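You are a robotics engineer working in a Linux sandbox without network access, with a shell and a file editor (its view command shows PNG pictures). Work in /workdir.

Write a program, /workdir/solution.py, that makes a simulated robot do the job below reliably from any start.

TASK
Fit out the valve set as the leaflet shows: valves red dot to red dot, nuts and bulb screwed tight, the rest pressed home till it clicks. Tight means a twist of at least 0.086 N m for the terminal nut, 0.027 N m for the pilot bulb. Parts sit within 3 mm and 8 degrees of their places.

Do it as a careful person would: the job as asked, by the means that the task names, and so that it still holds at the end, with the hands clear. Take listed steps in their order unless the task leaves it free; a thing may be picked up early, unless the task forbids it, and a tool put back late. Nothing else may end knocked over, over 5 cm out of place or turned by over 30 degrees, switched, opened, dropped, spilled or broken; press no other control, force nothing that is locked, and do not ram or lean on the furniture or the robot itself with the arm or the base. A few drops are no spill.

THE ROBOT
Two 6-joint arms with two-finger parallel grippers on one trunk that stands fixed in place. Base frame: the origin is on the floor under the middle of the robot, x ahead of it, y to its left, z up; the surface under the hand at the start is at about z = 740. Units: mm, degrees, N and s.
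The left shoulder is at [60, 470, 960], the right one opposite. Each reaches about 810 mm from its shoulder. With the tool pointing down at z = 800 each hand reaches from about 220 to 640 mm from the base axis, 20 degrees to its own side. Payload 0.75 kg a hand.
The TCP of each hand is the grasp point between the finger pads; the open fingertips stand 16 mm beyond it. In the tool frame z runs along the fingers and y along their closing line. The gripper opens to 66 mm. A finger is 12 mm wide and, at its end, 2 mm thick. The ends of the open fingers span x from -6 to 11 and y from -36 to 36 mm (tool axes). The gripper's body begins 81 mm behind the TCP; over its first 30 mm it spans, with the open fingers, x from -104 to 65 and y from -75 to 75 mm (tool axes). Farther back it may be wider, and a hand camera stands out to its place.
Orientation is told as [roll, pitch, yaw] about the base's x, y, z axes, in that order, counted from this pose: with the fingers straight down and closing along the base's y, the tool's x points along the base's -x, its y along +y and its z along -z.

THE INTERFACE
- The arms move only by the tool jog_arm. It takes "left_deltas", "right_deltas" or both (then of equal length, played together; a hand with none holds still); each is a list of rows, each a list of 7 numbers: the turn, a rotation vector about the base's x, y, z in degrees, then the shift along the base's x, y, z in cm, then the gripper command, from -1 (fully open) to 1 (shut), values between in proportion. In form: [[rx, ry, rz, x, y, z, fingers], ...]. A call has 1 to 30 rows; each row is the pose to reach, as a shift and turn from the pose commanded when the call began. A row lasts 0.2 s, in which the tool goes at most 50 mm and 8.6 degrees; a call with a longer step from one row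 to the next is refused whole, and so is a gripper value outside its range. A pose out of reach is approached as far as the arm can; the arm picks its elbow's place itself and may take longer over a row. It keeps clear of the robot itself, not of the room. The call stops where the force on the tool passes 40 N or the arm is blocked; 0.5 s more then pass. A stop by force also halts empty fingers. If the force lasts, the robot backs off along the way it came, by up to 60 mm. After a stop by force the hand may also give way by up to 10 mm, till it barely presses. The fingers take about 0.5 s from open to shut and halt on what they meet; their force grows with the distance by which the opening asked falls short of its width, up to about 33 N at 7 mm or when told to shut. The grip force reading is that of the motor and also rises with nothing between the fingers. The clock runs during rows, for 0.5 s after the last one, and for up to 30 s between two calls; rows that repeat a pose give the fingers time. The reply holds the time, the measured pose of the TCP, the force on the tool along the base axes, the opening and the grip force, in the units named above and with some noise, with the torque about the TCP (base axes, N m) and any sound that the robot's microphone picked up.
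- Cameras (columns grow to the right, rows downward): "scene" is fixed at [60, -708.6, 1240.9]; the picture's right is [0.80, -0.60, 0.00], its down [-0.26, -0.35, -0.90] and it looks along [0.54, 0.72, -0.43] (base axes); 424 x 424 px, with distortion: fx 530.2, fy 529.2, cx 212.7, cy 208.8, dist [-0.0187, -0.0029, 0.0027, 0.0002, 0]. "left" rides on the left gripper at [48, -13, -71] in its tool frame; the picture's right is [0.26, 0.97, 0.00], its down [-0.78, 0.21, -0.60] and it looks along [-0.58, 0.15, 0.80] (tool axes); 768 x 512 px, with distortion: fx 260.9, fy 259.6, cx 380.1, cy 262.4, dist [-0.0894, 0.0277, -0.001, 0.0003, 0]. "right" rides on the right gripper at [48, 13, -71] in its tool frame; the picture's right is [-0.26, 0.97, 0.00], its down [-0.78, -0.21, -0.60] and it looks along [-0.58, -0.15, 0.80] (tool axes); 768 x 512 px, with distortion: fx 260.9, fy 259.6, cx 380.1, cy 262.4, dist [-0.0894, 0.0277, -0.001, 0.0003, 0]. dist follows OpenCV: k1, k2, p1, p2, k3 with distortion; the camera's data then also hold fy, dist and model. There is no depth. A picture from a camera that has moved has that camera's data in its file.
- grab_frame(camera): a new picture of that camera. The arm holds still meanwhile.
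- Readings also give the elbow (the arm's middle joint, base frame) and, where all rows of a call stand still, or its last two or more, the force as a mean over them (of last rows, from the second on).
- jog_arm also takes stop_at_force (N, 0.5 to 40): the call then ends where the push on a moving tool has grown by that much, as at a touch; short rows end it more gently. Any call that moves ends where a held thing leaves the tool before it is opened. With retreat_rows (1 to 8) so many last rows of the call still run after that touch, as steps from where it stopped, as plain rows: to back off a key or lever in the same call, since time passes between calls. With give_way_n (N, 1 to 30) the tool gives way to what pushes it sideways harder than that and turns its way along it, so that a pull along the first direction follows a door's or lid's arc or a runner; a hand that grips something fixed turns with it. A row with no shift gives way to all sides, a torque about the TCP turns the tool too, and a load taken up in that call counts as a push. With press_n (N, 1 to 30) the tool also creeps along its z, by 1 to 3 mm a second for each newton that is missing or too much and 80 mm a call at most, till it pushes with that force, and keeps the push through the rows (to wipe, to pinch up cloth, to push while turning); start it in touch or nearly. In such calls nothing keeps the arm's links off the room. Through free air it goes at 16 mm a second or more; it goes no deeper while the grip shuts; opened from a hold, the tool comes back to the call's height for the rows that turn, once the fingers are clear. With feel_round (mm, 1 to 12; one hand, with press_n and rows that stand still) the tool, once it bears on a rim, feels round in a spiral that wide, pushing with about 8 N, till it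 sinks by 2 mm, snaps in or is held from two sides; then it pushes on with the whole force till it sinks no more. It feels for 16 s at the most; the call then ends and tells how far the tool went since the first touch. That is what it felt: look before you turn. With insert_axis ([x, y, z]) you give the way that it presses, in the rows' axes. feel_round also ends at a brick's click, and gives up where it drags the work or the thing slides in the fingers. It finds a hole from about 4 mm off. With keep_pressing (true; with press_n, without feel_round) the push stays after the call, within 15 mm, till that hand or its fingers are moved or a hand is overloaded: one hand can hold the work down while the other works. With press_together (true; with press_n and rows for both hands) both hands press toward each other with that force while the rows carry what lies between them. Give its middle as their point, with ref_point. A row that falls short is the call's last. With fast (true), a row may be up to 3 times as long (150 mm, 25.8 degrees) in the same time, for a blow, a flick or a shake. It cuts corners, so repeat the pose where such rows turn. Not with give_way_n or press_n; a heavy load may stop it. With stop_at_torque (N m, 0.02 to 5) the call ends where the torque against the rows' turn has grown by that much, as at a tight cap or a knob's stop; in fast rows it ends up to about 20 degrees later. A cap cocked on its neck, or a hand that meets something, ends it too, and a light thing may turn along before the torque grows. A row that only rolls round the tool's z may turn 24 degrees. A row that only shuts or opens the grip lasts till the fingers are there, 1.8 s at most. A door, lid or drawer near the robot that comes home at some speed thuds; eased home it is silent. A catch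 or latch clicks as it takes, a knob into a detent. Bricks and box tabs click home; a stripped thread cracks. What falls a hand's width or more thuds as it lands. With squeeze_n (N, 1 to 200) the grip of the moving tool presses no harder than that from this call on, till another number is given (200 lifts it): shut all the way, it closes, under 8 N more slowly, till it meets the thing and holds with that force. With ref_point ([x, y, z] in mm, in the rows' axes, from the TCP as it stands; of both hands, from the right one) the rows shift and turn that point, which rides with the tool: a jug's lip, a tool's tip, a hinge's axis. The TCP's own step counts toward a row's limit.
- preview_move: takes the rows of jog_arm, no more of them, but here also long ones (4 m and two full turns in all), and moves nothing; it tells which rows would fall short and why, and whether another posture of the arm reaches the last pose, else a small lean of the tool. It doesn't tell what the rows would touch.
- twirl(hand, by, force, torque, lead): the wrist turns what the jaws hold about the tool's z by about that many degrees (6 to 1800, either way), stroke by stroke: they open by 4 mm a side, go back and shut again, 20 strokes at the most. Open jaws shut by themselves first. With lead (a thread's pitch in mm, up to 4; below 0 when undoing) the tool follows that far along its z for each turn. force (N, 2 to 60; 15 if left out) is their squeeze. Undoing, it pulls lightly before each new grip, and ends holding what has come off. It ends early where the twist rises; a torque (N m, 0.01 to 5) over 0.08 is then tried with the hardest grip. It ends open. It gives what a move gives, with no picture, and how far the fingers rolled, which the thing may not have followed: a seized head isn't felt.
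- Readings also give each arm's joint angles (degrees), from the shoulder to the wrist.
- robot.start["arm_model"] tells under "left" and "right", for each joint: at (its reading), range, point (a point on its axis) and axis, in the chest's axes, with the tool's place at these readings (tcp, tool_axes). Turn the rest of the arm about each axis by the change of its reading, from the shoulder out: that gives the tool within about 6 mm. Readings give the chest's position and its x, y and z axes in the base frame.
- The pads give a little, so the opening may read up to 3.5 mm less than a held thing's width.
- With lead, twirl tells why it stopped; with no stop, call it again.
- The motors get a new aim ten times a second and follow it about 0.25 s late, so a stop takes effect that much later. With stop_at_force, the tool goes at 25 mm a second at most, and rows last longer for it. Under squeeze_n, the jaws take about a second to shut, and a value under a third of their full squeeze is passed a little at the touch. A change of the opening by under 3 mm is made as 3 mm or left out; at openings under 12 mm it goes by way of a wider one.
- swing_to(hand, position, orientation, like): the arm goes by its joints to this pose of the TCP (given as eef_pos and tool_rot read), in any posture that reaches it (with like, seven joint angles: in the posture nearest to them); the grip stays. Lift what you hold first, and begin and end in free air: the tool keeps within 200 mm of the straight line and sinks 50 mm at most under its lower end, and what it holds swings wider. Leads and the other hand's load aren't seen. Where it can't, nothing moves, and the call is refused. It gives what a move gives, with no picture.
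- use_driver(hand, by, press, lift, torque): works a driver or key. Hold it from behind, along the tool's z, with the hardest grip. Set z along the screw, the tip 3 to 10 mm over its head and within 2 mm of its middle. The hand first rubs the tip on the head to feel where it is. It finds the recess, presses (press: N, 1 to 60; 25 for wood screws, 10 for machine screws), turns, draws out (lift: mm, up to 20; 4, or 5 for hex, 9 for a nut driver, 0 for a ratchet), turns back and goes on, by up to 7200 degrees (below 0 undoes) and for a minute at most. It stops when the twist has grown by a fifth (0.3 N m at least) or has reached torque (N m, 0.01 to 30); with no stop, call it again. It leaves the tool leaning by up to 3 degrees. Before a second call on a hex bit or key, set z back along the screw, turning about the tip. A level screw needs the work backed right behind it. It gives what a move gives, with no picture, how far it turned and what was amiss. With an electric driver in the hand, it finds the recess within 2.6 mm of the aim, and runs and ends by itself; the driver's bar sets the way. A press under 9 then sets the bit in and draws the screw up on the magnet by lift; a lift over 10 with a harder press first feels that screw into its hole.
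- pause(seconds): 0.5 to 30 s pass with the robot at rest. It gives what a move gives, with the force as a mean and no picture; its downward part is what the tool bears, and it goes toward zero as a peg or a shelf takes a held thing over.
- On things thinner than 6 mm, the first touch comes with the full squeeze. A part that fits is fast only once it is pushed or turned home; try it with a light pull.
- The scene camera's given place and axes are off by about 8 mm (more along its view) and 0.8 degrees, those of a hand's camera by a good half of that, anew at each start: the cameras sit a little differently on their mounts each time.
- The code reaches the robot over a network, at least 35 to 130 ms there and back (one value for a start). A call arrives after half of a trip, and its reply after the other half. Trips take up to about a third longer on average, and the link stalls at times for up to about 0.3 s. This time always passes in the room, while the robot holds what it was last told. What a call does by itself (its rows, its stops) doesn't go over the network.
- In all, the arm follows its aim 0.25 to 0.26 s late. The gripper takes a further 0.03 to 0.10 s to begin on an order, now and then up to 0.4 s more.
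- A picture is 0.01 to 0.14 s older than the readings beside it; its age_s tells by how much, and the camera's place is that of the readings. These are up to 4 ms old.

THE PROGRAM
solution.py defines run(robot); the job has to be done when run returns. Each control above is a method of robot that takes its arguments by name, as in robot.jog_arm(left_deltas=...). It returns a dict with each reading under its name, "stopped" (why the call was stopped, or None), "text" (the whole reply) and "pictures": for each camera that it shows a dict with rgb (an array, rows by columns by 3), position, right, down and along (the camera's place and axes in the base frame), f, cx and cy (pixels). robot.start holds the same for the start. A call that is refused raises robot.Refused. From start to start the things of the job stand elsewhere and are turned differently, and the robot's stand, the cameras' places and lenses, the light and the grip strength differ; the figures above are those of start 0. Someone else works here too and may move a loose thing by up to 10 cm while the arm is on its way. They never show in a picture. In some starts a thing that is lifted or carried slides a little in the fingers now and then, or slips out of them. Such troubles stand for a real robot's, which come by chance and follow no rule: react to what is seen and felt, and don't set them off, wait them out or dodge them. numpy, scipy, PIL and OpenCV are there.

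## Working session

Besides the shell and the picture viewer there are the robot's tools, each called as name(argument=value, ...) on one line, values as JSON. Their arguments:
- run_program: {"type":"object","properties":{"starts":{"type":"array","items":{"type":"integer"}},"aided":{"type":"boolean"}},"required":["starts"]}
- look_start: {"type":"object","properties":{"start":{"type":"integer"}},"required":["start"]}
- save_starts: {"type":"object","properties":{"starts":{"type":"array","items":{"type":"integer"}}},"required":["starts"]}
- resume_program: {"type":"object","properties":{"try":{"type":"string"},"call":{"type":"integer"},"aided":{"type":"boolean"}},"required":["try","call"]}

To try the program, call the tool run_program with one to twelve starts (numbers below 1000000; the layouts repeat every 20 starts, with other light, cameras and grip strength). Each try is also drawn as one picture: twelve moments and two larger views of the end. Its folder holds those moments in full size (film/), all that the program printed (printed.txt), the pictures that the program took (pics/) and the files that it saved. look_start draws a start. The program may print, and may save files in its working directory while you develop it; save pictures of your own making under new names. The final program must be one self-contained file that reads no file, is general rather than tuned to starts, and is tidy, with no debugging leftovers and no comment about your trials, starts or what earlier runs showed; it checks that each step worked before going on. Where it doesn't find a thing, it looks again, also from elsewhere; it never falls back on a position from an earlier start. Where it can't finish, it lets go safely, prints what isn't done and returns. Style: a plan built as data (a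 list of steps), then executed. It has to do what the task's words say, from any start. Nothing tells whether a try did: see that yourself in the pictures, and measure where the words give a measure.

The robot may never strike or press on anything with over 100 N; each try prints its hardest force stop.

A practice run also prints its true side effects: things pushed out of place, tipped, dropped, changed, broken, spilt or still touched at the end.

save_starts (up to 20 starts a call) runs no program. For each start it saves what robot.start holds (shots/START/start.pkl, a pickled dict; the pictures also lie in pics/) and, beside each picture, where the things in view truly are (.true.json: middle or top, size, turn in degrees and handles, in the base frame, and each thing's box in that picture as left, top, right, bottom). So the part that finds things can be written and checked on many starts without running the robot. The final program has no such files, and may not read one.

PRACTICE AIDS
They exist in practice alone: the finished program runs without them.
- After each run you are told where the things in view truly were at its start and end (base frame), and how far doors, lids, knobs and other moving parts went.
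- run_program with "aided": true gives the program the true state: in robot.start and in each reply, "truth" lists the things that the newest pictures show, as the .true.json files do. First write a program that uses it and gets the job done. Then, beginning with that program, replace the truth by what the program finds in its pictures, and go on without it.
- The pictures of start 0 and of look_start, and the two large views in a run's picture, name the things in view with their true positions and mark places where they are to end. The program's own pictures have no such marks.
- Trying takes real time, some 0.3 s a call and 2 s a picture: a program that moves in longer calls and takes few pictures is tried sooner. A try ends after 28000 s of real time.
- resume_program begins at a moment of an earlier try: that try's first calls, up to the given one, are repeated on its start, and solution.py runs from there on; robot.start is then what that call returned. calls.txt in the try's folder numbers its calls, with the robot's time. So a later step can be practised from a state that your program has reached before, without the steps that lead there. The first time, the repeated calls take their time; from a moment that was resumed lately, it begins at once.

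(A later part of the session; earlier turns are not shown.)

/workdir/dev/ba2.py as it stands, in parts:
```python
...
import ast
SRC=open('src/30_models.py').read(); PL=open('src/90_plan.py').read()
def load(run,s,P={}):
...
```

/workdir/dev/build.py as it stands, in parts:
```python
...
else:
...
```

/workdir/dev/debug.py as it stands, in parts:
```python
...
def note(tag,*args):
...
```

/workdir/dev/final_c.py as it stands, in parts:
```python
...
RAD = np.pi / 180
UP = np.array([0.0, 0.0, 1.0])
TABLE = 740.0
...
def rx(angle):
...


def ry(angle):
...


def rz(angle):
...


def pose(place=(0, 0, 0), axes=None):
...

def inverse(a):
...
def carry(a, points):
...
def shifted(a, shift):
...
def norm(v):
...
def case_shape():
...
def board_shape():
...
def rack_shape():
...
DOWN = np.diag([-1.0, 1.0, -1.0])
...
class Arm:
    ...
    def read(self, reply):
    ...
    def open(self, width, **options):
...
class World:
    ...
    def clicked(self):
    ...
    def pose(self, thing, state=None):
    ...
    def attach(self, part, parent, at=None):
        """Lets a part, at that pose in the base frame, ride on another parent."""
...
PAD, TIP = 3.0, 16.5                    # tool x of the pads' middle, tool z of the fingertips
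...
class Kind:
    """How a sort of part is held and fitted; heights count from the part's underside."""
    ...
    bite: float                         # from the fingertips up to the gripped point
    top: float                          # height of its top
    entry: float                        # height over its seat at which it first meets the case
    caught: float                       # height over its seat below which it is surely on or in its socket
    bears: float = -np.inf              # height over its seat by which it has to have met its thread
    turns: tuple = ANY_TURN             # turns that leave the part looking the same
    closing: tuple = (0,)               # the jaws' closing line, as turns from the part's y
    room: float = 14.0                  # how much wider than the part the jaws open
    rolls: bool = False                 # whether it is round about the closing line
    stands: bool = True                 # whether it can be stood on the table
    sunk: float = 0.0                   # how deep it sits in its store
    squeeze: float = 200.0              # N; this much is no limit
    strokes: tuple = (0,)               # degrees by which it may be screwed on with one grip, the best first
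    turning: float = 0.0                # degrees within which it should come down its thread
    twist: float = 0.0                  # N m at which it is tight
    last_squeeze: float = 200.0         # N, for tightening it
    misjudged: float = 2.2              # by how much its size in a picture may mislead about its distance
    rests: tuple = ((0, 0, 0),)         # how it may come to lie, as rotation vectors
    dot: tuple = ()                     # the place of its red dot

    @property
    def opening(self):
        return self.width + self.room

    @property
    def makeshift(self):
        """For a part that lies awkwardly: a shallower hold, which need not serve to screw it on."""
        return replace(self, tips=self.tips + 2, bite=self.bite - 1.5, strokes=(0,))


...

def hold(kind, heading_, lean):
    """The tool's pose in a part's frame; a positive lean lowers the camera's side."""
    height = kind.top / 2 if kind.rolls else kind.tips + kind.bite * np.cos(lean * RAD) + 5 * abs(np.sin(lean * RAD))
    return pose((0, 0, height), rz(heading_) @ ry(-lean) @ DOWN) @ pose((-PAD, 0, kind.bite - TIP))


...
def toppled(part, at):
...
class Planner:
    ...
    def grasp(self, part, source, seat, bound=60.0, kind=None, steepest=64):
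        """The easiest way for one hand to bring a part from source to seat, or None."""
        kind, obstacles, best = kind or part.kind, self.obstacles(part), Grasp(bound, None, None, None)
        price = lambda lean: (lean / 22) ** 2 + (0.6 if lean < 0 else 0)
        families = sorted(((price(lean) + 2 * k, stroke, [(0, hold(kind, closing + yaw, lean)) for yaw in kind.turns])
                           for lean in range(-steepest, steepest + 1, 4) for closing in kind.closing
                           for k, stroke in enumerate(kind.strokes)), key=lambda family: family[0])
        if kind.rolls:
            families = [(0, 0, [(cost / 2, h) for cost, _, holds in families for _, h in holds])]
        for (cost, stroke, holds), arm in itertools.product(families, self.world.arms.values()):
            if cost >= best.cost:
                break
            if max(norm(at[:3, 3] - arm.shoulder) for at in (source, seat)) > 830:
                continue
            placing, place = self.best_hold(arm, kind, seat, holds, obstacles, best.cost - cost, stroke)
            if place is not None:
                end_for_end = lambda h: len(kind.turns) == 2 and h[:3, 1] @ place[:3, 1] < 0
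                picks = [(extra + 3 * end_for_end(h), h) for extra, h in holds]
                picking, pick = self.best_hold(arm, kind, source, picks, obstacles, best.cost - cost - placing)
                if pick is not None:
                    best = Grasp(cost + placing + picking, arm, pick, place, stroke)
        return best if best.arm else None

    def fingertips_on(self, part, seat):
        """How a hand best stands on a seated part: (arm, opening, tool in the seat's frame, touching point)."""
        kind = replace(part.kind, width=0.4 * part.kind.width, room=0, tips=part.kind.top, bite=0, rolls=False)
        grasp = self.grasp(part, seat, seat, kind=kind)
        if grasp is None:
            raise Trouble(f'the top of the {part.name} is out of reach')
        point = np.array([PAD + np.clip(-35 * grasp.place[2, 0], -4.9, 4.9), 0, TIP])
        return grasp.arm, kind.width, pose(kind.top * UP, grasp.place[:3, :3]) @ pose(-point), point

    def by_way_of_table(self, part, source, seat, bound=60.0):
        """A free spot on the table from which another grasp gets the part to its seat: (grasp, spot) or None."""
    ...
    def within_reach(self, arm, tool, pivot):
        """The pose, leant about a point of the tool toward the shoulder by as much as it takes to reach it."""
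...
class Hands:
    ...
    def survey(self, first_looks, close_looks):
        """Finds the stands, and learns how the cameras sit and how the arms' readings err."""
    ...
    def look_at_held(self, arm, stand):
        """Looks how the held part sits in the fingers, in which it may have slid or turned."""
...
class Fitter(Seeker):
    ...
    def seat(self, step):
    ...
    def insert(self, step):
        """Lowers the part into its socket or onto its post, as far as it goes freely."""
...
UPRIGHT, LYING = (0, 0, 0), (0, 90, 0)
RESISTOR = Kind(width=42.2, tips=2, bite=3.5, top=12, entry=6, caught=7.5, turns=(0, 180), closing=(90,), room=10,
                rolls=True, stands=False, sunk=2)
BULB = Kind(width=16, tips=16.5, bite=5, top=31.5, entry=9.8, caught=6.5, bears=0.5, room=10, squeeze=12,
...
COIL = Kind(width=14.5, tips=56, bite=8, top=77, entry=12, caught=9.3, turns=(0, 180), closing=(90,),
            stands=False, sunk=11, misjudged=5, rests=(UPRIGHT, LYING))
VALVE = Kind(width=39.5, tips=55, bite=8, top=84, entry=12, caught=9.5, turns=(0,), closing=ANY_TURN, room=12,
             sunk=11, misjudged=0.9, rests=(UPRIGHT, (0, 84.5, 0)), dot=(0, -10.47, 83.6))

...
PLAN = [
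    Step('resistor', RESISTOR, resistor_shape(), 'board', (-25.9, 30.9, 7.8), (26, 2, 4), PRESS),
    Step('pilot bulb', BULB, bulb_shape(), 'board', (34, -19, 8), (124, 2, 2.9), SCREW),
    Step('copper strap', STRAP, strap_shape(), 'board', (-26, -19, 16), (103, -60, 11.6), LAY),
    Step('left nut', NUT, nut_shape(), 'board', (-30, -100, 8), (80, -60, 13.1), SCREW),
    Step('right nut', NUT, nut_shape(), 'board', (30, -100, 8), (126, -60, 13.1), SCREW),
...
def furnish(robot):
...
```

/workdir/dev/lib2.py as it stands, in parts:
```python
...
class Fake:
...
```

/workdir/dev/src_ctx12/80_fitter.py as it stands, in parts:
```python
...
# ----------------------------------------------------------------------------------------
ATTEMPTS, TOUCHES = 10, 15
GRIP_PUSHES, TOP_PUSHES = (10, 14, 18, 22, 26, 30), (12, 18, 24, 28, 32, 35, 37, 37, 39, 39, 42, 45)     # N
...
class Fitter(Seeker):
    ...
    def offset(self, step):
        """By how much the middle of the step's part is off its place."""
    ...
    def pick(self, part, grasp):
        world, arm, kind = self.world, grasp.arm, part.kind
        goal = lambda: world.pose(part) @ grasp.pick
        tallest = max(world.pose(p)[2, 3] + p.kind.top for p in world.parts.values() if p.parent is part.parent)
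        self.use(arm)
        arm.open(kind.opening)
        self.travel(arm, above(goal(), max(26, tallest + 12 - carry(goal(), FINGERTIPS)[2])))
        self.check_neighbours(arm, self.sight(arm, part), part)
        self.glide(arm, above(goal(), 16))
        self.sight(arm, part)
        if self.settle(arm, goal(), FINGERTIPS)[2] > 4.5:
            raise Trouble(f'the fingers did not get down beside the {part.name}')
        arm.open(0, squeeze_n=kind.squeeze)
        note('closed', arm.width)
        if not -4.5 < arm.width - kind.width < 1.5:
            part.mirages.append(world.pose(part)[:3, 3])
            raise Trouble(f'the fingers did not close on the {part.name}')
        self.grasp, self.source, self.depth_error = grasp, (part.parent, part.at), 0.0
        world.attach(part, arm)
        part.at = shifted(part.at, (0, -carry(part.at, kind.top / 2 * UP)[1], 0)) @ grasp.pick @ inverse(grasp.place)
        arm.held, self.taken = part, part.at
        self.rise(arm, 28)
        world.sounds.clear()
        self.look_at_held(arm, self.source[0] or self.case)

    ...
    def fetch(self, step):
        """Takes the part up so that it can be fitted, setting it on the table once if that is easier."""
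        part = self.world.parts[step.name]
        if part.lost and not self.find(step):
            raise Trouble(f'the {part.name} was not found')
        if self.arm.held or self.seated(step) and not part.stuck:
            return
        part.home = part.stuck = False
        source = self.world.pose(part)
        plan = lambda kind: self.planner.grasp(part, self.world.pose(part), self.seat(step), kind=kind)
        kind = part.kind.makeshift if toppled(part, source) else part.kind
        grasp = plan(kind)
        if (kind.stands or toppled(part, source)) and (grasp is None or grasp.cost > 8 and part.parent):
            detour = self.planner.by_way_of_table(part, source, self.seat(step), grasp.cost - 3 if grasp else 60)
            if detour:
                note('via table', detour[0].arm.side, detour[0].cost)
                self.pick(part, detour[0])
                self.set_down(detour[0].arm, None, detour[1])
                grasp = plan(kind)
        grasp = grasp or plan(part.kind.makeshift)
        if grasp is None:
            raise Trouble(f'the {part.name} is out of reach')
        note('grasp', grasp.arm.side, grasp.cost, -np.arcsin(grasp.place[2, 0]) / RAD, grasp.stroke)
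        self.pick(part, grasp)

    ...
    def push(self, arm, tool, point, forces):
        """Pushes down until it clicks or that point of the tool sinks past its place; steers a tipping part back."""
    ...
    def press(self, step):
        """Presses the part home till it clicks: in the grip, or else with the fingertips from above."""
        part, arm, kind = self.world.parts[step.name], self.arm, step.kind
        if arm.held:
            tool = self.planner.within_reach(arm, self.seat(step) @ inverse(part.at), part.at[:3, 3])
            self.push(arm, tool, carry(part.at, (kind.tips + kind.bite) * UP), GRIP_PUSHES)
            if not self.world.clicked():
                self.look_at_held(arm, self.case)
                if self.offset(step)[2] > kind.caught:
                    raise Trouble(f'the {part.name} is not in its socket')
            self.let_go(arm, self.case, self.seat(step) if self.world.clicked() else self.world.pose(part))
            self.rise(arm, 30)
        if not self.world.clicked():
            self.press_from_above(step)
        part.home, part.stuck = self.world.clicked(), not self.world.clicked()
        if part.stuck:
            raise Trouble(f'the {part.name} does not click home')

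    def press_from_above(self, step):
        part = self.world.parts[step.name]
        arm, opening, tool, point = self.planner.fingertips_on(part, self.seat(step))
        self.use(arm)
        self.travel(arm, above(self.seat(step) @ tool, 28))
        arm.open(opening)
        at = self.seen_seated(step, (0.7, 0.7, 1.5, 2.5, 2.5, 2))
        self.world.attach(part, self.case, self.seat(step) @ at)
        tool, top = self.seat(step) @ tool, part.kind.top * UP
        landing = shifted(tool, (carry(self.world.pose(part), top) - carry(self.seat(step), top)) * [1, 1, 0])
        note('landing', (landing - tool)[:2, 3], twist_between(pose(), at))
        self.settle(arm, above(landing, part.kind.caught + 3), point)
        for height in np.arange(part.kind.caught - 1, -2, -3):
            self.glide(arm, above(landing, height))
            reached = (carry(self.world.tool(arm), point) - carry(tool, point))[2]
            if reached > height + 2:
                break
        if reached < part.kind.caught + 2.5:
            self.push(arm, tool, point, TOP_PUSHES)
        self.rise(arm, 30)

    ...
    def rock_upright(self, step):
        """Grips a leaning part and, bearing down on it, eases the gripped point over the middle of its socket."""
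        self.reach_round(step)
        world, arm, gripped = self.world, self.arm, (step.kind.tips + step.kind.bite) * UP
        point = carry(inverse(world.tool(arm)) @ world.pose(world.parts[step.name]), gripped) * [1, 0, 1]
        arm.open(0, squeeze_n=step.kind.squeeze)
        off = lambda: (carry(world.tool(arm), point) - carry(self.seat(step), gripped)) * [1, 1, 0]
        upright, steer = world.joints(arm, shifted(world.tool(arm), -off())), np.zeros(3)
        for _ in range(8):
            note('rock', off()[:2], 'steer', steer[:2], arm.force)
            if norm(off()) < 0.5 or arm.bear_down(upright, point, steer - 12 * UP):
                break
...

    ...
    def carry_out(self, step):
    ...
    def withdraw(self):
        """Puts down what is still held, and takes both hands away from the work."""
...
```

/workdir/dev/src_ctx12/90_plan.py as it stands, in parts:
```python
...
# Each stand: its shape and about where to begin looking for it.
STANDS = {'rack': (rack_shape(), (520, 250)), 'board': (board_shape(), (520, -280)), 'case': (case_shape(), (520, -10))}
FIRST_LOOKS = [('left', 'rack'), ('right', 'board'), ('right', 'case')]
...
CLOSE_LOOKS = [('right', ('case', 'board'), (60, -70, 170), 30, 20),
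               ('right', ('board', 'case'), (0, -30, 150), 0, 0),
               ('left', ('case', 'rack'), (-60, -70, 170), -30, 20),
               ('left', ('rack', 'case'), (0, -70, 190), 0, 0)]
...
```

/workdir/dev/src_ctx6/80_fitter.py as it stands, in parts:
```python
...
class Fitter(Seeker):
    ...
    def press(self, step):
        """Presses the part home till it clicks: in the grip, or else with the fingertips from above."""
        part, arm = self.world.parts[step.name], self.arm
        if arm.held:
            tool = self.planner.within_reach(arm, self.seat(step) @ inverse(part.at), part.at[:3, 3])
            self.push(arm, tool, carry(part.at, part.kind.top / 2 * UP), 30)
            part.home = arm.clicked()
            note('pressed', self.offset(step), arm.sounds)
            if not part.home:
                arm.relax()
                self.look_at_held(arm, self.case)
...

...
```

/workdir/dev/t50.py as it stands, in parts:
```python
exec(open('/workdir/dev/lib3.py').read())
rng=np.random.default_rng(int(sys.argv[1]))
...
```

```bash
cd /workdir
python - <<'E'
import sys; sys.path.insert(0,'/workdir/dev'); from sub import *
sub('src/60_planner.py',"""    rolls: bool = False                 # whether it is round about the closing line
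""","""    sways: tuple = (0,)                 # turns of the closing line about the part's x
    centred: bool = False               # whether the gripped point has to be the same at any lean
    rolls: bool = False                 # whether it is round about the closing line
""")
sub('src/60_planner.py',"""    dot: tuple = ()                     # the place of its red dot

    @property
    def opening(self):
        return self.width + self.room
""","""    dot: tuple = ()                     # the place of its red dot
    otherwise: object = None            # another way to hold it, for where this one is out of reach

    @property
    def opening(self):
        return self.width + self.room

    @property
    def gripped(self):
        return (self.tips + self.bite) * UP
""")
sub('src/60_planner.py','''def hold(kind, heading_, lean):
    """The tool's pose in a part's frame; a positive lean lowers the camera's side."""
    height = kind.top / 2 if kind.rolls else kind.tips + kind.bite * np.cos(lean * RAD) + 5 * abs(np.sin(lean * RAD))
    return pose((0, 0, height), rz(heading_) @ ry(-lean) @ DOWN) @ pose((-PAD, 0, kind.bite - TIP))
''','''def hold(kind, heading_, lean, sway):
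    """The tool's pose in a part's frame; a positive lean lowers the camera's side."""
    over_tips = kind.bite if kind.centred else kind.bite * np.cos(lean * RAD) + 5 * abs(np.sin(lean * RAD))
    axes = rz(heading_) @ rx(sway) @ ry(-lean) @ DOWN
    return pose((kind.tips + over_tips) * UP, axes) @ pose((-PAD, 0, kind.bite - TIP))
''')
sub('src/60_planner.py','''        price = lambda lean: (lean / 22) ** 2 + (0.6 if lean < 0 else 0)
        families = sorted(((price(lean) + 2 * k, stroke, [(0, hold(kind, closing + yaw, lean)) for yaw in kind.turns])
                           for lean in range(-steepest, steepest + 1, 4) for closing in kind.closing
                           for k, stroke in enumerate(kind.strokes)), key=lambda family: family[0])
''','''        ways = itertools.product(range(-steepest, steepest + 1, 4), kind.closing, kind.sways, enumerate(kind.strokes))
        families = sorted((((lean / 22) ** 2 + 0.6 * (lean < 0) + (sway / 16) ** 2 + 2 * k, stroke,
                            [(0, hold(kind, closing + yaw, lean, sway)) for yaw in kind.turns])
                           for lean, closing, sway, (k, stroke) in ways), key=lambda family: family[0])
''')
sub('src/60_planner.py',"""        kind = replace(part.kind, width=0.4 * part.kind.width, room=0, tips=part.kind.top, bite=0, rolls=False)
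""","""        kind = replace(part.kind, width=0.4 * part.kind.width, room=0, tips=part.kind.top, bite=0, sways=(0,),
                       centred=False, rolls=False)
""")
sub('src/90_plan.py',"""RESISTOR = Kind(width=42.2, tips=2, bite=3.5, top=12, entry=6, caught=7.5, turns=(0, 180), closing=(90,), room=10,
                rolls=True, stands=False, sunk=2)""","""RESISTOR = Kind(width=42.2, tips=2.5, bite=3.5, top=12, entry=6, caught=7.5, turns=(0, 180), closing=(90,), room=10,
                centred=True, rolls=True, sunk=2)""")
sub('src/90_plan.py',"""            stands=False, sunk=11, misjudged=5, rests=(UPRIGHT, LYING))
""","""            stands=False, sunk=11, misjudged=5, rests=(UPRIGHT, LYING))
COIL.otherwise = replace(COIL, width=50, room=15, tips=43, bite=9, closing=(0,), sways=range(-24, 25, 8), centred=True)
""")
E
cat > dev/t51.py <<'E'
exec(open('/workdir/dev/lib3.py').read())
def place(L,upto):
    W=furnish(Fake(0)); F=Fitter(W,PLAN)
    for n,(x,y,a) in L.items(): W.stands[n].at=pose((x,y,TABLE),rz(-90+a))
    for step in PLAN:
        if step.name==upto: return W,F,step
        W.attach(W.parts[step.name],W.stands['case'],F.seat(step))
def tell(g):
    if not g: return '   --   '
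    d=-g.place[:3,2]
    return '%s%2.0f/%2.0f,%2.0f'%(g.arm.side[0],g.cost,-np.arcsin(g.place[2,0])/RAD,np.arcsin(g.place[2,1])/RAD)
name=sys.argv[1]; dy=float(sys.argv[2])
for yaw in (-7,0,7):
    row=[]
    for x in (490,520,550,580):
        W,F,step=place(dict(case=(x,dy,yaw),board=(520,dy-275,0),rack=(515,dy+275,0)),name); P=F.planner; part=W.parts[name]
        g=P.grasp(part,W.pose(part),F.seat(step)); s=tell(g)
        if part.kind.otherwise: s+=' | '+tell(P.grasp(part,W.pose(part),F.seat(step),kind=part.kind.otherwise))
        if part.kind.stands:
            d=P.by_way_of_table(part,W.pose(part),F.seat(step)); s+=' | '+(tell(d[0])+' '+tell(P.grasp(part,d[1],F.seat(step))) if d else '--')
        row.append('%d: %s'%(x,s))
    print(name,dy,yaw,'  '.join(row),flush=True)
E
(python dev/t51.py 'yellow coil' -100; python dev/t51.py 'green coil' -100; python dev/t51.py 'yellow coil' 0 ) > /tmp/a1.txt 2>&1 & (python dev/t51.py resistor 100;  python dev/t51.py resistor 10; python dev/t51.py resistor 50 ) > /tmp/a2.txt 2>&1; wait; cat /tmp/a1.txt /tmp/a2.txt
```

```text
yellow coil -100.0 -7 490: l12/56, 0 | l 7/32,24  520:    --    | l10/39,24  550:    --    |    --     580:    --    |    --   
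yellow coil -100.0 0 490:    --    | l 6/32,24  520:    --    | l 8/36,24  550:    --    | l12/43,24  580:    --    |    --   
yellow coil -100.0 7 490:    --    | l 6/34,16  520:    --    | l 7/36,24  550:    --    | l10/43,24  580:    --    | l15/46,24
green coil -100.0 -7 490: l 6/48, 0 | l 5/34,16  520: l 8/52, 0 | l 6/32,24  550: l10/56, 0 | l 9/36,24  580: l14/64, 0 |    --   
green coil -100.0 0 490: l 7/48, 0 | l 4/32, 8  520: l 9/56, 0 | l 5/34,16  550: l13/60, 0 | l 7/36,24  580:    --    | l10/39,24
green coil -100.0 7 490: l 9/52, 0 | l 3/28, 8  520: l13/56, 0 | l 5/36, 8  550:    --    | l 6/38,16  580:    --    | l 8/36,24
yellow coil 0.0 -7 490: l 2/24, 0 | l 2/12,16  520: l 4/28, 0 | l 3/19,16  550: l 6/44, 0 | l 5/-31,-16  580: l 6/48, 0 | l 7/-29,-24
yellow coil 0.0 0 490: l 3/24, 0 | l 2/12,16  520: l 5/32, 0 | l 3/19,16  550: l 6/48, 0 | l 4/27,16  580: l 7/52, 0 | l 6/29,24
yellow coil 0.0 7 490: l 3/28, 0 | l 2/16, 8  520: l 6/48, 0 | l 3/24, 8  550: l 7/52, 0 | l 4/23,16  580: l10/56, 0 | l 6/25,24
resistor 100.0 -7 490:    --    | r10/20, 0 l 3/12, 0  520:    --    | r11/20, 0 l 4/16, 0  550:    --    | r14/20, 0 l 4/24, 0  580:    --    | r10/16, 0 l 5/32, 0
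resistor 100.0 0 490:    --    | r10/20, 0 l 4/12, 0  520:    --    | r11/20, 0 l 4/20, 0  550:    --    | r13/20, 0 l 5/28, 0  580:    --    | r 9/16, 0 l 6/36, 0
resistor 100.0 7 490:    --    | r10/20, 0 l 4/16, 0  520:    --    | r10/20, 0 l 4/24, 0  550:    --    | r13/20, 0 l 5/32, 0  580:    --    | r 9/16, 0 l 7/44, 0
resistor 10.0 -7 490: r 5/32, 0 | r 6/-0, 0 l 5/36, 0  520: r 7/44, 0 | r 6/-0, 0 l 6/44, 0  550: r10/-52, 0 | r 7/ 4, 0 l 8/48, 0  580:    --    | r 7/ 8, 0 l12/-56, 0
resistor 10.0 0 490: r 5/28, 0 | r 6/-0, 0 r 5/28, 0  520: r 6/36, 0 | r 6/-0, 0 r 6/36, 0  550: r 7/48, 0 | r 6/ 4, 0 r 7/48, 0  580: r11/-56, 0 | r 8/12, 0 r12/-56, 0
resistor 10.0 7 490: r 4/28, 0 | r 6/-0, 0 r 4/28, 0  520: r 5/36, 0 | r 6/-0, 0 r 5/36, 0  550: r 6/44, 0 | r 6/ 4, 0 r 6/44, 0  580: r 8/48, 0 | r 7/ 8, 0 r 9/48, 0
resistor 50.0 -7 490: r11/-52, 0 | r 7/ 8, 0 l 4/24, 0  520:    --    | r 7/12, 0 l 5/32, 0  550:    --    | r 8/16, 0 l 6/36, 0  580:    --    | r 9/20, 0 l 7/48, 0
resistor 50.0 0 490: r 8/48, 0 | r 8/ 8, 0 l 4/28, 0  520: r11/-56, 0 | r 7/ 8, 0 l 6/36, 0  550:    --    | r 8/12, 0 l 7/44, 0  580:    --    | r 9/20, 0 l 9/-52, 0
resistor 50.0 7 490: r 6/40, 0 | r 7/ 8, 0 l 5/32, 0  520: r 8/48, 0 | r 7/ 8, 0 l 7/40, 0  550: r11/-56, 0 | r 8/12, 0 l 9/48, 0  580:    --    | --
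```

```bash
cd /workdir; python - <<'E'
import sys; sys.path.insert(0,'/workdir/dev'); from sub import *
sub('src/80_fitter.py',"""        grasp = grasp or plan(part.kind.makeshift)
""","""        if grasp is None and part.kind.otherwise and not toppled(part, source):
            part.kind = part.kind.otherwise
            grasp = plan(part.kind)
        grasp = grasp or plan(part.kind.makeshift)
""")
sub('src/80_fitter.py',"""        part.at = shifted(part.at, (0, -carry(part.at, kind.top / 2 * UP)[1], 0)) @ grasp.pick @ inverse(grasp.place)
""","""        part.at = shifted(part.at, (0, -carry(part.at, kind.gripped)[1], 0)) @ grasp.pick @ inverse(grasp.place)
""")
sub('src/80_fitter.py',"""        part, arm, kind = self.world.parts[step.name], self.arm, step.kind
        if arm.held:
            tool = self.planner.within_reach(arm, self.seat(step) @ inverse(part.at), part.at[:3, 3])
            self.push(arm, tool, carry(part.at, (kind.tips + kind.bite) * UP), GRIP_PUSHES)
            if not self.world.clicked():
                self.look_at_held(arm, self.case)
                if self.offset(step)[2] > kind.caught:
""","""        part, arm = self.world.parts[step.name], self.arm
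        if arm.held:
            tool = self.planner.within_reach(arm, self.seat(step) @ inverse(part.at), part.at[:3, 3])
            self.push(arm, tool, carry(part.at, part.kind.gripped), GRIP_PUSHES)
            if not self.world.clicked():
                self.look_at_held(arm, self.case)
                if self.offset(step)[2] > part.kind.caught:
""")
sub('src/80_fitter.py',"""        world, arm, gripped = self.world, self.arm, (step.kind.tips + step.kind.bite) * UP
""","""        world, arm, gripped = self.world, self.arm, step.kind.gripped
""")
sub('src/80_fitter.py',"""            if reached > height + 2:
                break
""","""            if reached > height + (2 if reached < part.kind.caught + 2.5 else 6):
                break
""")
sub('src/90_plan.py',"""STANDS = {'rack': (rack_shape(), (520, 250)), 'board': (board_shape(), (520, -280)), 'case': (case_shape(), (520, -10))}""",
"""STANDS = {'rack': (rack_shape(), (520, 270)), 'board': (board_shape(), (520, -275)), 'case': (case_shape(), (520, 0))}""")
E
cat > dev/x_rim.py <<'E'
_hold=hold
def hold(kind,h,lean,sway):
    if kind.width==50: lean=np.sign(lean+.1)*max(abs(lean),40); sway=np.sign(sway+.1)*24
    return _hold(kind,h,lean,sway)
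def run(robot):
    F=Fitter(furnish(robot),PLAN); F.survey(FIRST_LOOKS,CLOSE_LOOKS)
    g=F.planner.grasp
    F.planner.grasp=lambda part,a,b,bound=60.,kind=None,steepest=64: None if (kind or part.kind).width==14.5 else g(part,a,b,bound,kind,steepest)
    for st in PLAN[10:13]:
        note('=====',st.name,F)
        try: F.carry_out(st)
        except Trouble as t: print('FAILED',st.name,t); break
    F.withdraw()
E
sed -i 's/^ATTEMPTS, TOUCHES = 10, 15/ATTEMPTS, TOUCHES = 10, 15/' src/80_fitter.py; echo "ATTEMPTS=3" >> dev/x_rim.py; python dev/build.py x_rim.py
```

```text
2246 lines
```

run_program(starts=[802,722,801,809])

```text
start 802: the program ran to its end; ended at 166 s after 127 calls; force stops 0; side effects: none; picture: runs/042_start802/film.png
truly, at the start (base frame, mm): valve set case middle [502.0, -97.0, 777.0], turned -95.0 degrees; copper strap middle [537.0, -328.0, 760.0], turned -86.0 degrees; silvered valve middle [467.0, 165.0, 791.0], turned -106.0 degrees; silvered valve middle [590.0, 129.0, 791.0], turned -106.0 degrees; silvered valve middle [406.0, 183.0, 791.0], turned -106.0 degrees; blue valve middle [529.0, 147.0, 791.0], turned -106.0 degrees; red coil middle [586.0, 190.0, 787.0], turned -106.0 degrees; green coil middle [442.0, 232.0, 787.0], turned -106.0 degrees; yellow coil middle [514.0, 211.0, 787.0], turned -106.0 degrees; plug-in condenser middle [591.0, -381.0, 773.0], turned -86.0 degrees; resistor cartridge middle [586.0, -324.0, 754.0], turned -86.0 degrees; tuning wheel middle [650.0, -315.0, 758.0], turned -86.0 degrees; tuning wheel middle [655.0, -375.0, 758.0], turned -86.0 degrees; small knob middle [497.0, -327.0, 756.0], turned -86.0 degrees; small knob middle [501.0, -386.0, 756.0], turned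 -86.0 degrees; terminal nut middle [456.0, -330.0, 753.0], turned -86.0 degrees
truly, at the end (base frame, mm): valve set case middle [502.0, -97.0, 777.0], turned -95.0 degrees; copper strap middle [537.0, -328.0, 760.0], turned -86.0 degrees; silvered valve middle [467.0, 165.0, 791.0], turned -106.0 degrees; silvered valve middle [590.0, 129.0, 791.0], turned -106.0 degrees; silvered valve middle [406.0, 183.0, 791.0], turned -106.0 degrees; blue valve middle [529.0, 147.0, 791.0], turned -106.0 degrees; red coil middle [515.0, 22.0, 832.0], turned -95.0 degrees; green coil middle [511.0, -23.0, 832.0], turned -93.0 degrees; yellow coil middle [507.0, -69.0, 832.0], turned -95.0 degrees; plug-in condenser middle [591.0, -381.0, 773.0], turned -86.0 degrees; resistor cartridge middle [586.0, -324.0, 754.0], turned -86.0 degrees; tuning wheel middle [650.0, -315.0, 758.0], turned -86.0 degrees; tuning wheel middle [655.0, -375.0, 758.0], turned -86.0 degrees; small knob middle [497.0, -327.0, 756.0], turned -86.0 degrees; small knob middle [501.0, -386.0, 756.0], turned -86.0 degrees; terminal nut middle [456.0, -330.0, 753.0], turned -86.0 degrees
cpu 27 calls 127

start 722: the program ran to its end; ended at 152 s after 114 calls; force stops 0; side effects: none; picture: runs/042_start722/film.png
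truly, at the start (base frame, mm): valve set case middle [502.0, -97.0, 777.0], turned -95.0 degrees; copper strap middle [537.0, -328.0, 760.0], turned -86.0 degrees; silvered valve middle [467.0, 165.0, 791.0], turned -106.0 degrees; silvered valve middle [590.0, 129.0, 791.0], turned -106.0 degrees; silvered valve middle [406.0, 183.0, 791.0], turned -106.0 degrees; blue valve middle [529.0, 147.0, 791.0], turned -106.0 degrees; red coil middle [586.0, 190.0, 787.0], turned -106.0 degrees; green coil middle [442.0, 232.0, 787.0], turned -106.0 degrees; yellow coil middle [514.0, 211.0, 787.0], turned -106.0 degrees; plug-in condenser middle [591.0, -381.0, 773.0], turned -86.0 degrees; resistor cartridge middle [586.0, -324.0, 754.0], turned -86.0 degrees; tuning wheel middle [650.0, -315.0, 758.0], turned -86.0 degrees; tuning wheel middle [655.0, -375.0, 758.0], turned -86.0 degrees; small knob middle [497.0, -327.0, 756.0], turned -86.0 degrees; small knob middle [501.0, -386.0, 756.0], turned -86.0 degrees; terminal nut middle [456.0, -330.0, 753.0], turned -86.0 degrees
truly, at the end (base frame, mm): valve set case middle [502.0, -97.0, 777.0], turned -95.0 degrees; copper strap middle [537.0, -328.0, 760.0], turned -86.0 degrees; silvered valve middle [467.0, 165.0, 791.0], turned -106.0 degrees; silvered valve middle [590.0, 129.0, 791.0], turned -106.0 degrees; silvered valve middle [406.0, 183.0, 791.0], turned -106.0 degrees; blue valve middle [529.0, 147.0, 791.0], turned -106.0 degrees; red coil middle [515.0, 22.0, 832.0], turned -95.0 degrees; green coil middle [511.0, -23.0, 832.0], turned -94.0 degrees; yellow coil middle [507.0, -69.0, 832.0], turned -94.0 degrees; plug-in condenser middle [591.0, -381.0, 773.0], turned -86.0 degrees; resistor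 cartridge middle [586.0, -324.0, 754.0], turned -86.0 degrees; tuning wheel middle [650.0, -315.0, 758.0], turned -86.0 degrees; tuning wheel middle [655.0, -375.0, 758.0], turned -86.0 degrees; small knob middle [497.0, -327.0, 756.0], turned -86.0 degrees; small knob middle [501.0, -386.0, 756.0], turned -86.0 degrees; terminal nut middle [456.0, -330.0, 753.0], turned -86.0 degrees
cpu 27 calls 114

start 801: the program ran to its end; ended at 157 s after 116 calls; force stops 0; side effects: none; picture: runs/042_start801/film.png
truly, at the start (base frame, mm): valve set case middle [573.0, -6.0, 777.0], turned -91.0 degrees; copper strap middle [512.0, -256.0, 760.0], turned -80.0 degrees; silvered valve middle [560.0, 259.0, 791.0], turned -84.0 degrees; silvered valve middle [687.0, 273.0, 791.0], turned -84.0 degrees; silvered valve middle [496.0, 252.0, 791.0], turned -84.0 degrees; blue valve middle [623.0, 266.0, 791.0], turned -84.0 degrees; red coil middle [660.0, 328.0, 787.0], turned -84.0 degrees; green coil middle [511.0, 312.0, 787.0], turned -84.0 degrees; yellow coil middle [585.0, 320.0, 787.0], turned -84.0 degrees; plug-in condenser middle [571.0, -305.0, 773.0], turned -80.0 degrees; resistor cartridge middle [560.0, -248.0, 754.0], turned -80.0 degrees; tuning wheel middle [623.0, -234.0, 758.0], turned -80.0 degrees; tuning wheel middle [633.0, -293.0, 758.0], turned -80.0 degrees; small knob middle [471.0, -259.0, 756.0], turned -80.0 degrees; small knob middle [481.0, -318.0, 756.0], turned -80.0 degrees; terminal nut middle [431.0, -266.0, 753.0], turned -80.0 degrees
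truly, at the end (base frame, mm): valve set case middle [573.0, -6.0, 777.0], turned -91.0 degrees; copper strap middle [512.0, -256.0, 760.0], turned -80.0 degrees; silvered valve middle [560.0, 259.0, 791.0], turned -84.0 degrees; silvered valve middle [687.0, 273.0, 791.0], turned -84.0 degrees; silvered valve middle [496.0, 252.0, 791.0], turned -84.0 degrees; blue valve middle [623.0, 266.0, 791.0], turned -84.0 degrees; red coil middle [577.0, 114.0, 832.0], turned -91.0 degrees; green coil middle [577.0, 68.0, 832.0], turned -89.0 degrees; yellow coil middle [576.0, 22.0, 832.0], turned -90.0 degrees; plug-in condenser middle [571.0, -305.0, 773.0], turned -80.0 degrees; resistor cartridge middle [560.0, -248.0, 754.0], turned -80.0 degrees; tuning wheel middle [623.0, -234.0, 758.0], turned -80.0 degrees; tuning wheel middle [633.0, -293.0, 758.0], turned -80.0 degrees; small knob middle [471.0, -259.0, 756.0], turned -80.0 degrees; small knob middle [481.0, -318.0, 756.0], turned -80.0 degrees; terminal nut middle [431.0, -266.0, 753.0], turned -80.0 degrees
cpu 26 calls 115

start 809: the program ran to its end; ended at 152 s after 120 calls; force stops 0; side effects: none; picture: runs/042_start809/film.png
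truly, at the start (base frame, mm): valve set case middle [498.0, -2.0, 777.0], turned -87.0 degrees; copper strap middle [526.0, -263.0, 760.0], turned -114.0 degrees; silvered valve middle [492.0, 274.0, 791.0], turned -99.0 degrees; silvered valve middle [618.0, 253.0, 791.0], turned -99.0 degrees; silvered valve middle [428.0, 284.0, 791.0], turned -99.0 degrees; blue valve middle [555.0, 263.0, 791.0], turned -99.0 degrees; red coil middle [606.0, 314.0, 787.0], turned -99.0 degrees; green coil middle [458.0, 338.0, 787.0], turned -99.0 degrees; yellow coil middle [532.0, 326.0, 787.0], turned -99.0 degrees; plug-in condenser middle [548.0, -337.0, 773.0], turned -114.0 degrees; resistor cartridge middle [571.0, -284.0, 754.0], turned -114.0 degrees; tuning wheel middle [632.0, -306.0, 758.0], turned -114.0 degrees; tuning wheel middle [607.0, -361.0, 758.0], turned -114.0 degrees; small knob middle [491.0, -243.0, 756.0], turned -114.0 degrees; small knob middle [467.0, -298.0, 756.0], turned -114.0 degrees; terminal nut middle [454.0, -226.0, 753.0], turned -114.0 degrees
truly, at the end (base frame, mm): valve set case middle [498.0, -2.0, 777.0], turned -87.0 degrees; copper strap middle [526.0, -263.0, 760.0], turned -114.0 degrees; silvered valve middle [492.0, 274.0, 791.0], turned -99.0 degrees; silvered valve middle [618.0, 253.0, 791.0], turned -99.0 degrees; silvered valve middle [428.0, 284.0, 791.0], turned -99.0 degrees; blue valve middle [555.0, 263.0, 791.0], turned -99.0 degrees; red coil middle [493.0, 118.0, 832.0], turned -86.0 degrees; green coil middle [495.0, 72.0, 832.0], turned -86.0 degrees; yellow coil middle [498.0, 26.0, 832.0], turned -87.0 degrees; plug-in condenser middle [548.0, -337.0, 773.0], turned -114.0 degrees; resistor cartridge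 middle [571.0, -284.0, 754.0], turned -114.0 degrees; tuning wheel middle [632.0, -306.0, 758.0], turned -114.0 degrees; tuning wheel middle [607.0, -361.0, 758.0], turned -114.0 degrees; small knob middle [491.0, -243.0, 756.0], turned -114.0 degrees; small knob middle [467.0, -298.0, 756.0], turned -114.0 degrees; terminal nut middle [454.0, -226.0, 753.0], turned -114.0 degrees
cpu 27 calls 120
```

```bash
cd /workdir; for r in runs/042_*; do echo $r; grep -E "=====|grasp|closed|held [12]|missed|pushed|snap|SEATED|TROUBLE" $r/log.txt | cut -c1-130; done; grep -n "part .*coil" runs/042_start802/log.txt | cut -c1-120 | head -30
```

```text
runs/042_start722
  [16] ===== green coil
  [16] grasp left 1.65 35.96 0
  [24] closed 48.50
43 jog_a l3 t67.7 [511.3, -19.4, 855.1] F [1.3, -2.4, 22.1] T [-0.38, -0.12, -0.01] w 48.5 33.2   ['heard: snap']
  [43] pushed [-0.28 -0.69 -0.5 ]
  [48] SEATED [-0.83 -0.64  0.34 -0.54  1.1   0.99]
  [48] ===== yellow coil
  [48] grasp left 2.04 -35.96 0
  [58] closed 48.50
74 jog_a l3 t106.0 [508.2, -61.1, 852.4] F [1.7, -2.3, 15.9] T [-0.3, -0.03, 0.16] w 48.5 32.8   ['heard: snap']
  [74] pushed [ 0.19 -0.19 -0.08]
  [79] SEATED [-0.82 -0.09  1.05  0.18  0.24  1.61]
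  [79] ===== red coil
  [79] grasp left 2.01 -35.96 0
  [89] closed 48.50
106 jog_a l3 t143.2 [519.2, 34.6, 847.7] F [-2.5, 3.1, 22.7] T [-0.42, -0.12, 0.03] w 48.5 32.7   ['heard: snap']
  [106] pushed [ 0.7  -0.25 -1.52]
  [111] SEATED [-0.52 -0.07  0.37 -0.02  0.43  0.21]
runs/042_start801
  [16] ===== green coil
  [16] grasp left 1.61 35.96 0
  [25] closed 48.50
  [37] missed [ 0.15 -0.59  9.71]
46 jog_a l3 t75.8 [569.5, 64.5, 847.2] F [-0.9, 0.3, 15.7] T [0.17, 0.05, -0.26] w 48.5 33.1   ['heard: snap']
  [46] pushed [-0.38 -0.76  0.1 ]
  [51] SEATED [-0.88 -0.42  0.22 -0.31  1.25  2.17]
  [51] ===== yellow coil
  [51] grasp left 1.88 -35.96 0
  [60] closed 48.50
75 jog_a l3 t111.0 [571.1, 24.9, 842.9] F [-2.3, 3.0, 12.3] T [-0.34, -0.21, 0.25] w 48.5 33.0   ['heard: snap']
  [75] pushed [-0.2   0.07  1.08]
  [80] SEATED [-0.72 -0.19  1.19  0.13  0.09  1.42]
  [80] ===== red coil
  [80] grasp left 1.74 -35.96 0
  [90] closed 48.50
107 jog_a l3 t148.2 [572.0, 116.4, 843.8] F [-4.8, 1.7, 19.3] T [-0.29, -0.24, 0.13] w 48.5 32.8   ['heard: snap']
  [107] pushed [0.18 0.48 0.24]
  [112] SEATED [-0.3  -0.13  1.29  0.19 -0.1   0.69]
runs/042_start802
  [16] ===== green coil
  [16] grasp left 1.65 35.96 0
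  [24] closed 48.60
41 jog_a l3 t64.9 [510.5, -18.6, 856.0] F [-0.1, -0.6, 16.6] T [-0.2, -0.18, 0.0] w 48.6 32.9   ['heard: snap']
  [41] pushed [-0.06  0.16  0.13]
  [46] SEATED [-0.87 -0.53  0.46 -0.6   1.09  1.97]
  [46] ===== yellow coil
  [46] grasp left 2.04 -35.96 0
  [55] closed 48.30
  [67] missed [ 0.11 -2.52 11.38]
77 jog_a l3 t108.8 [508.0, -62.0, 853.2] F [2.7, -2.6, 19.4] T [-0.11, 0.16, -0.07] w 48.3 33.1   ['heard: snap']
  [77] pushed [ 0.31  0.01 -0.46]
  [82] SEATED [-0.47 -0.14  0.71  0.1  -0.01  0.89]
  [82] ===== red coil
  [82] grasp left 2.01 -35.96 0
  [91] closed 48.30
  [103] missed [ 1.05 -1.74 10.41]
  [108] missed [ 3.22 -0.91 11.35]
119 jog_a l3 t157.2 [518.3, 34.3, 849.3] F [-2.8, 2.7, 22.9] T [-0.31, 0.09, 0.12] w 48.6 33.5   ['heard: snap']
  [119] pushed [ 0.76  0.08 -1.36]
  [124] SEATED [-0.24 -0.    0.79  0.13 -0.17  0.51]
runs/042_start809
  [16] ===== green coil
  [16] grasp left 2.70 -35.96 0
  [24] closed 48.60
  [36] missed [ 0.02 -0.4  10.17]
45 jog_a l3 t66.8 [500.3, 84.8, 850.6] F [-3.5, 4.4, 16.7] T [-0.12, 0.19, -0.01] w 48.6 32.8   ['heard: snap']
  [45] pushed [-0.04  0.26  0.44]
  [50] SEATED [-0.51 -0.12  1.08 -0.01  0.04  0.96]
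  [50] ===== yellow coil
  [50] grasp left 2.69 -35.96 0
  [60] closed 48.60
79 jog_a l3 t106.6 [502.2, 39.1, 849.6] F [-1.9, 1.8, 25.6] T [-0.3, -0.32, 0.26] w 48.6 33.2   ['heard: snap']
  [79] pushed [0.26 0.6  0.09]
  [84] SEATED [-0.89  0.03  1.05  0.3   0.37  0.37]
  [84] ===== red coil
  [84] grasp left 2.29 -35.96 0
  [94] closed 48.60
112 jog_a l3 t143.4 [498.7, 130.3, 850.1] F [-3.6, 2.9, 22.5] T [-0.3, -0.08, 0.13] w 48.6 33.3   ['heard: snap']
  [112] pushed [ 0.62  0.   -0.94]
  [117] SEATED [-0.13 -0.14  2.1   0.45 -0.39  0.86]
37:  [19] part green coil sup 0.53 n 229 score 23.28 [ 0.6  -0.52 -0.59 -0.37  0.26 -1.23]
41:  [21] part green coil sup 0.58 n 242 score 27.70 [-0.63  0.27  0.38  0.41  0.54  1.48]
51:  [26] part green coil sup 0.48 n 250 score 21.87 [ 1.1  -0.64  0.16 -0.41 -0.29 -0.61]
52:  [26] part green coil sup 0.48 n 250 score 21.98 [ 1.1  -0.64  0.16 -0.41 -0.28 -0.64]
53:  [26] part green coil sup 0.48 n 250 score 22.24 [ 1.09 -0.64  0.16 -0.4  -0.25 -0.7 ]
61:  [30] part green coil sup 0.48 n 251 score 21.59 [-0.28  0.08 -0.01  0.11  0.38 -0.89]
62:  [30] part green coil sup 0.48 n 251 score 21.67 [-0.29  0.08 -0.02  0.11  0.39 -0.91]
63:  [30] part green coil sup 0.48 n 251 score 21.80 [-0.31  0.08 -0.01  0.12  0.41 -0.97]
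68:  [32] part green coil sup 0.48 n 250 score 21.97 [ 0.01 -0.11  0.   -0.12  0.01  0.04]
69:  [32] part green coil sup 0.48 n 250 score 22.05 [-0.01 -0.09  0.   -0.1   0.05  0.05]
70:  [32] part green coil sup 0.49 n 251 score 22.50 [ 0.02 -0.11  0.01 -0.12 -0.01  0.04]
104:  [46] part green coil sup 0.53 n 249 score 23.98 [-0.87 -0.53  0.46 -0.6   1.09  1.97]
116:  [51] part yellow coil sup 0.48 n 161 score 17.87 [ 0.08 -0.09  0.14 -0.1  -0.17  1.04]
117:  [51] part yellow coil sup 0.48 n 162 score 17.90 [ 0.1  -0.24  0.3  -0.22 -0.22  1.01]
121:  [53] part yellow coil sup 0.46 n 193 score 17.37 [ 0.28  1.92 -0.23 -0.11 -0.02 -0.46]
122:  [53] part yellow coil sup 0.46 n 193 score 18.00 [ 0.38  1.97 -0.36 -0.13 -0.08 -0.39]
130:  [57] part yellow coil sup 0.46 n 210 score 18.84 [-0.03 -0.29 -0.47 -0.53 -0.26 -0.03]
131:  [57] part yellow coil sup 0.46 n 210 score 19.20 [-0.11 -0.31 -0.49 -0.56 -0.19 -0.03]
132:  [57] part yellow coil sup 0.45 n 210 score 18.56 [-0.02 -0.44 -0.46 -0.7  -0.28  0.  ]
140:  [61] part yellow coil sup 0.61 n 210 score 30.51 [-0.6  -0.   -0.11 -0.09  0.51 -0.34]
145:  [63] part yellow coil sup 0.61 n 208 score 30.88 [ 0.02 -0.37  0.04 -0.38 -0.05  0.01]
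194:  [82] part yellow coil sup 0.78 n 175 score 40.23 [-0.47 -0.14  0.71  0.1  -0.01  0.89]
206:  [87] part red coil sup 0.45 n 160 score 12.08 [ 0.67  1.5  -0.18  0.02 -1.18  1.12]
207:  [87] part red coil sup 0.46 n 156 score 14.58 [ 0.9   1.72 -0.17  0.18 -1.4   1.26]
211:  [89] part red coil sup 0.41 n 194 score 14.74 [ 0.54 -1.43 -0.19  0.11 -0.3  -1.28]
212:  [89] part red coil sup 0.40 n 194 score 14.84 [ 0.69 -1.84 -0.03 -0.15 -0.5  -1.51]
220:  [93] part red coil sup 0.52 n 210 score 23.09 [-1.62 -0.46 -1.51 -0.28  1.49  0.29]
228:  [97] part red coil sup 0.53 n 211 score 24.01 [-0.03 -0.28  1.7  -0.36 -0.27  0.11]
233:  [99] part red coil sup 0.55 n 209 score 25.94 [-0.06 -0.01 -0.1  -0.02  0.1  -0.05]
299:  [124] part red coil sup 0.68 n 182 score 32.56 [-0.24 -0.    0.79  0.13 -0.17  0.51]
```

```bash
cd /workdir; cat > dev/x_res.py <<'E'
def run(robot):
    F=Fitter(furnish(robot),PLAN); F.survey(FIRST_LOOKS,CLOSE_LOOKS); P=F.planner; W=F.world
    s=P.strain
    def strain(arm,tool):
        if arm.side=='right' and norm((tool-F.seat(PLAN[0]))[:3,3])<60: return np.inf
        return s(arm,tool)
    P.strain=strain
    for st in PLAN[:1]:
        note('=====',st.name,F)
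        try: F.carry_out(st)
        except Trouble as t: print('FAILED',st.name,t); break
    F.withdraw()
ATTEMPTS=4
E
python dev/build.py x_res.py
```

```text
2245 lines
```

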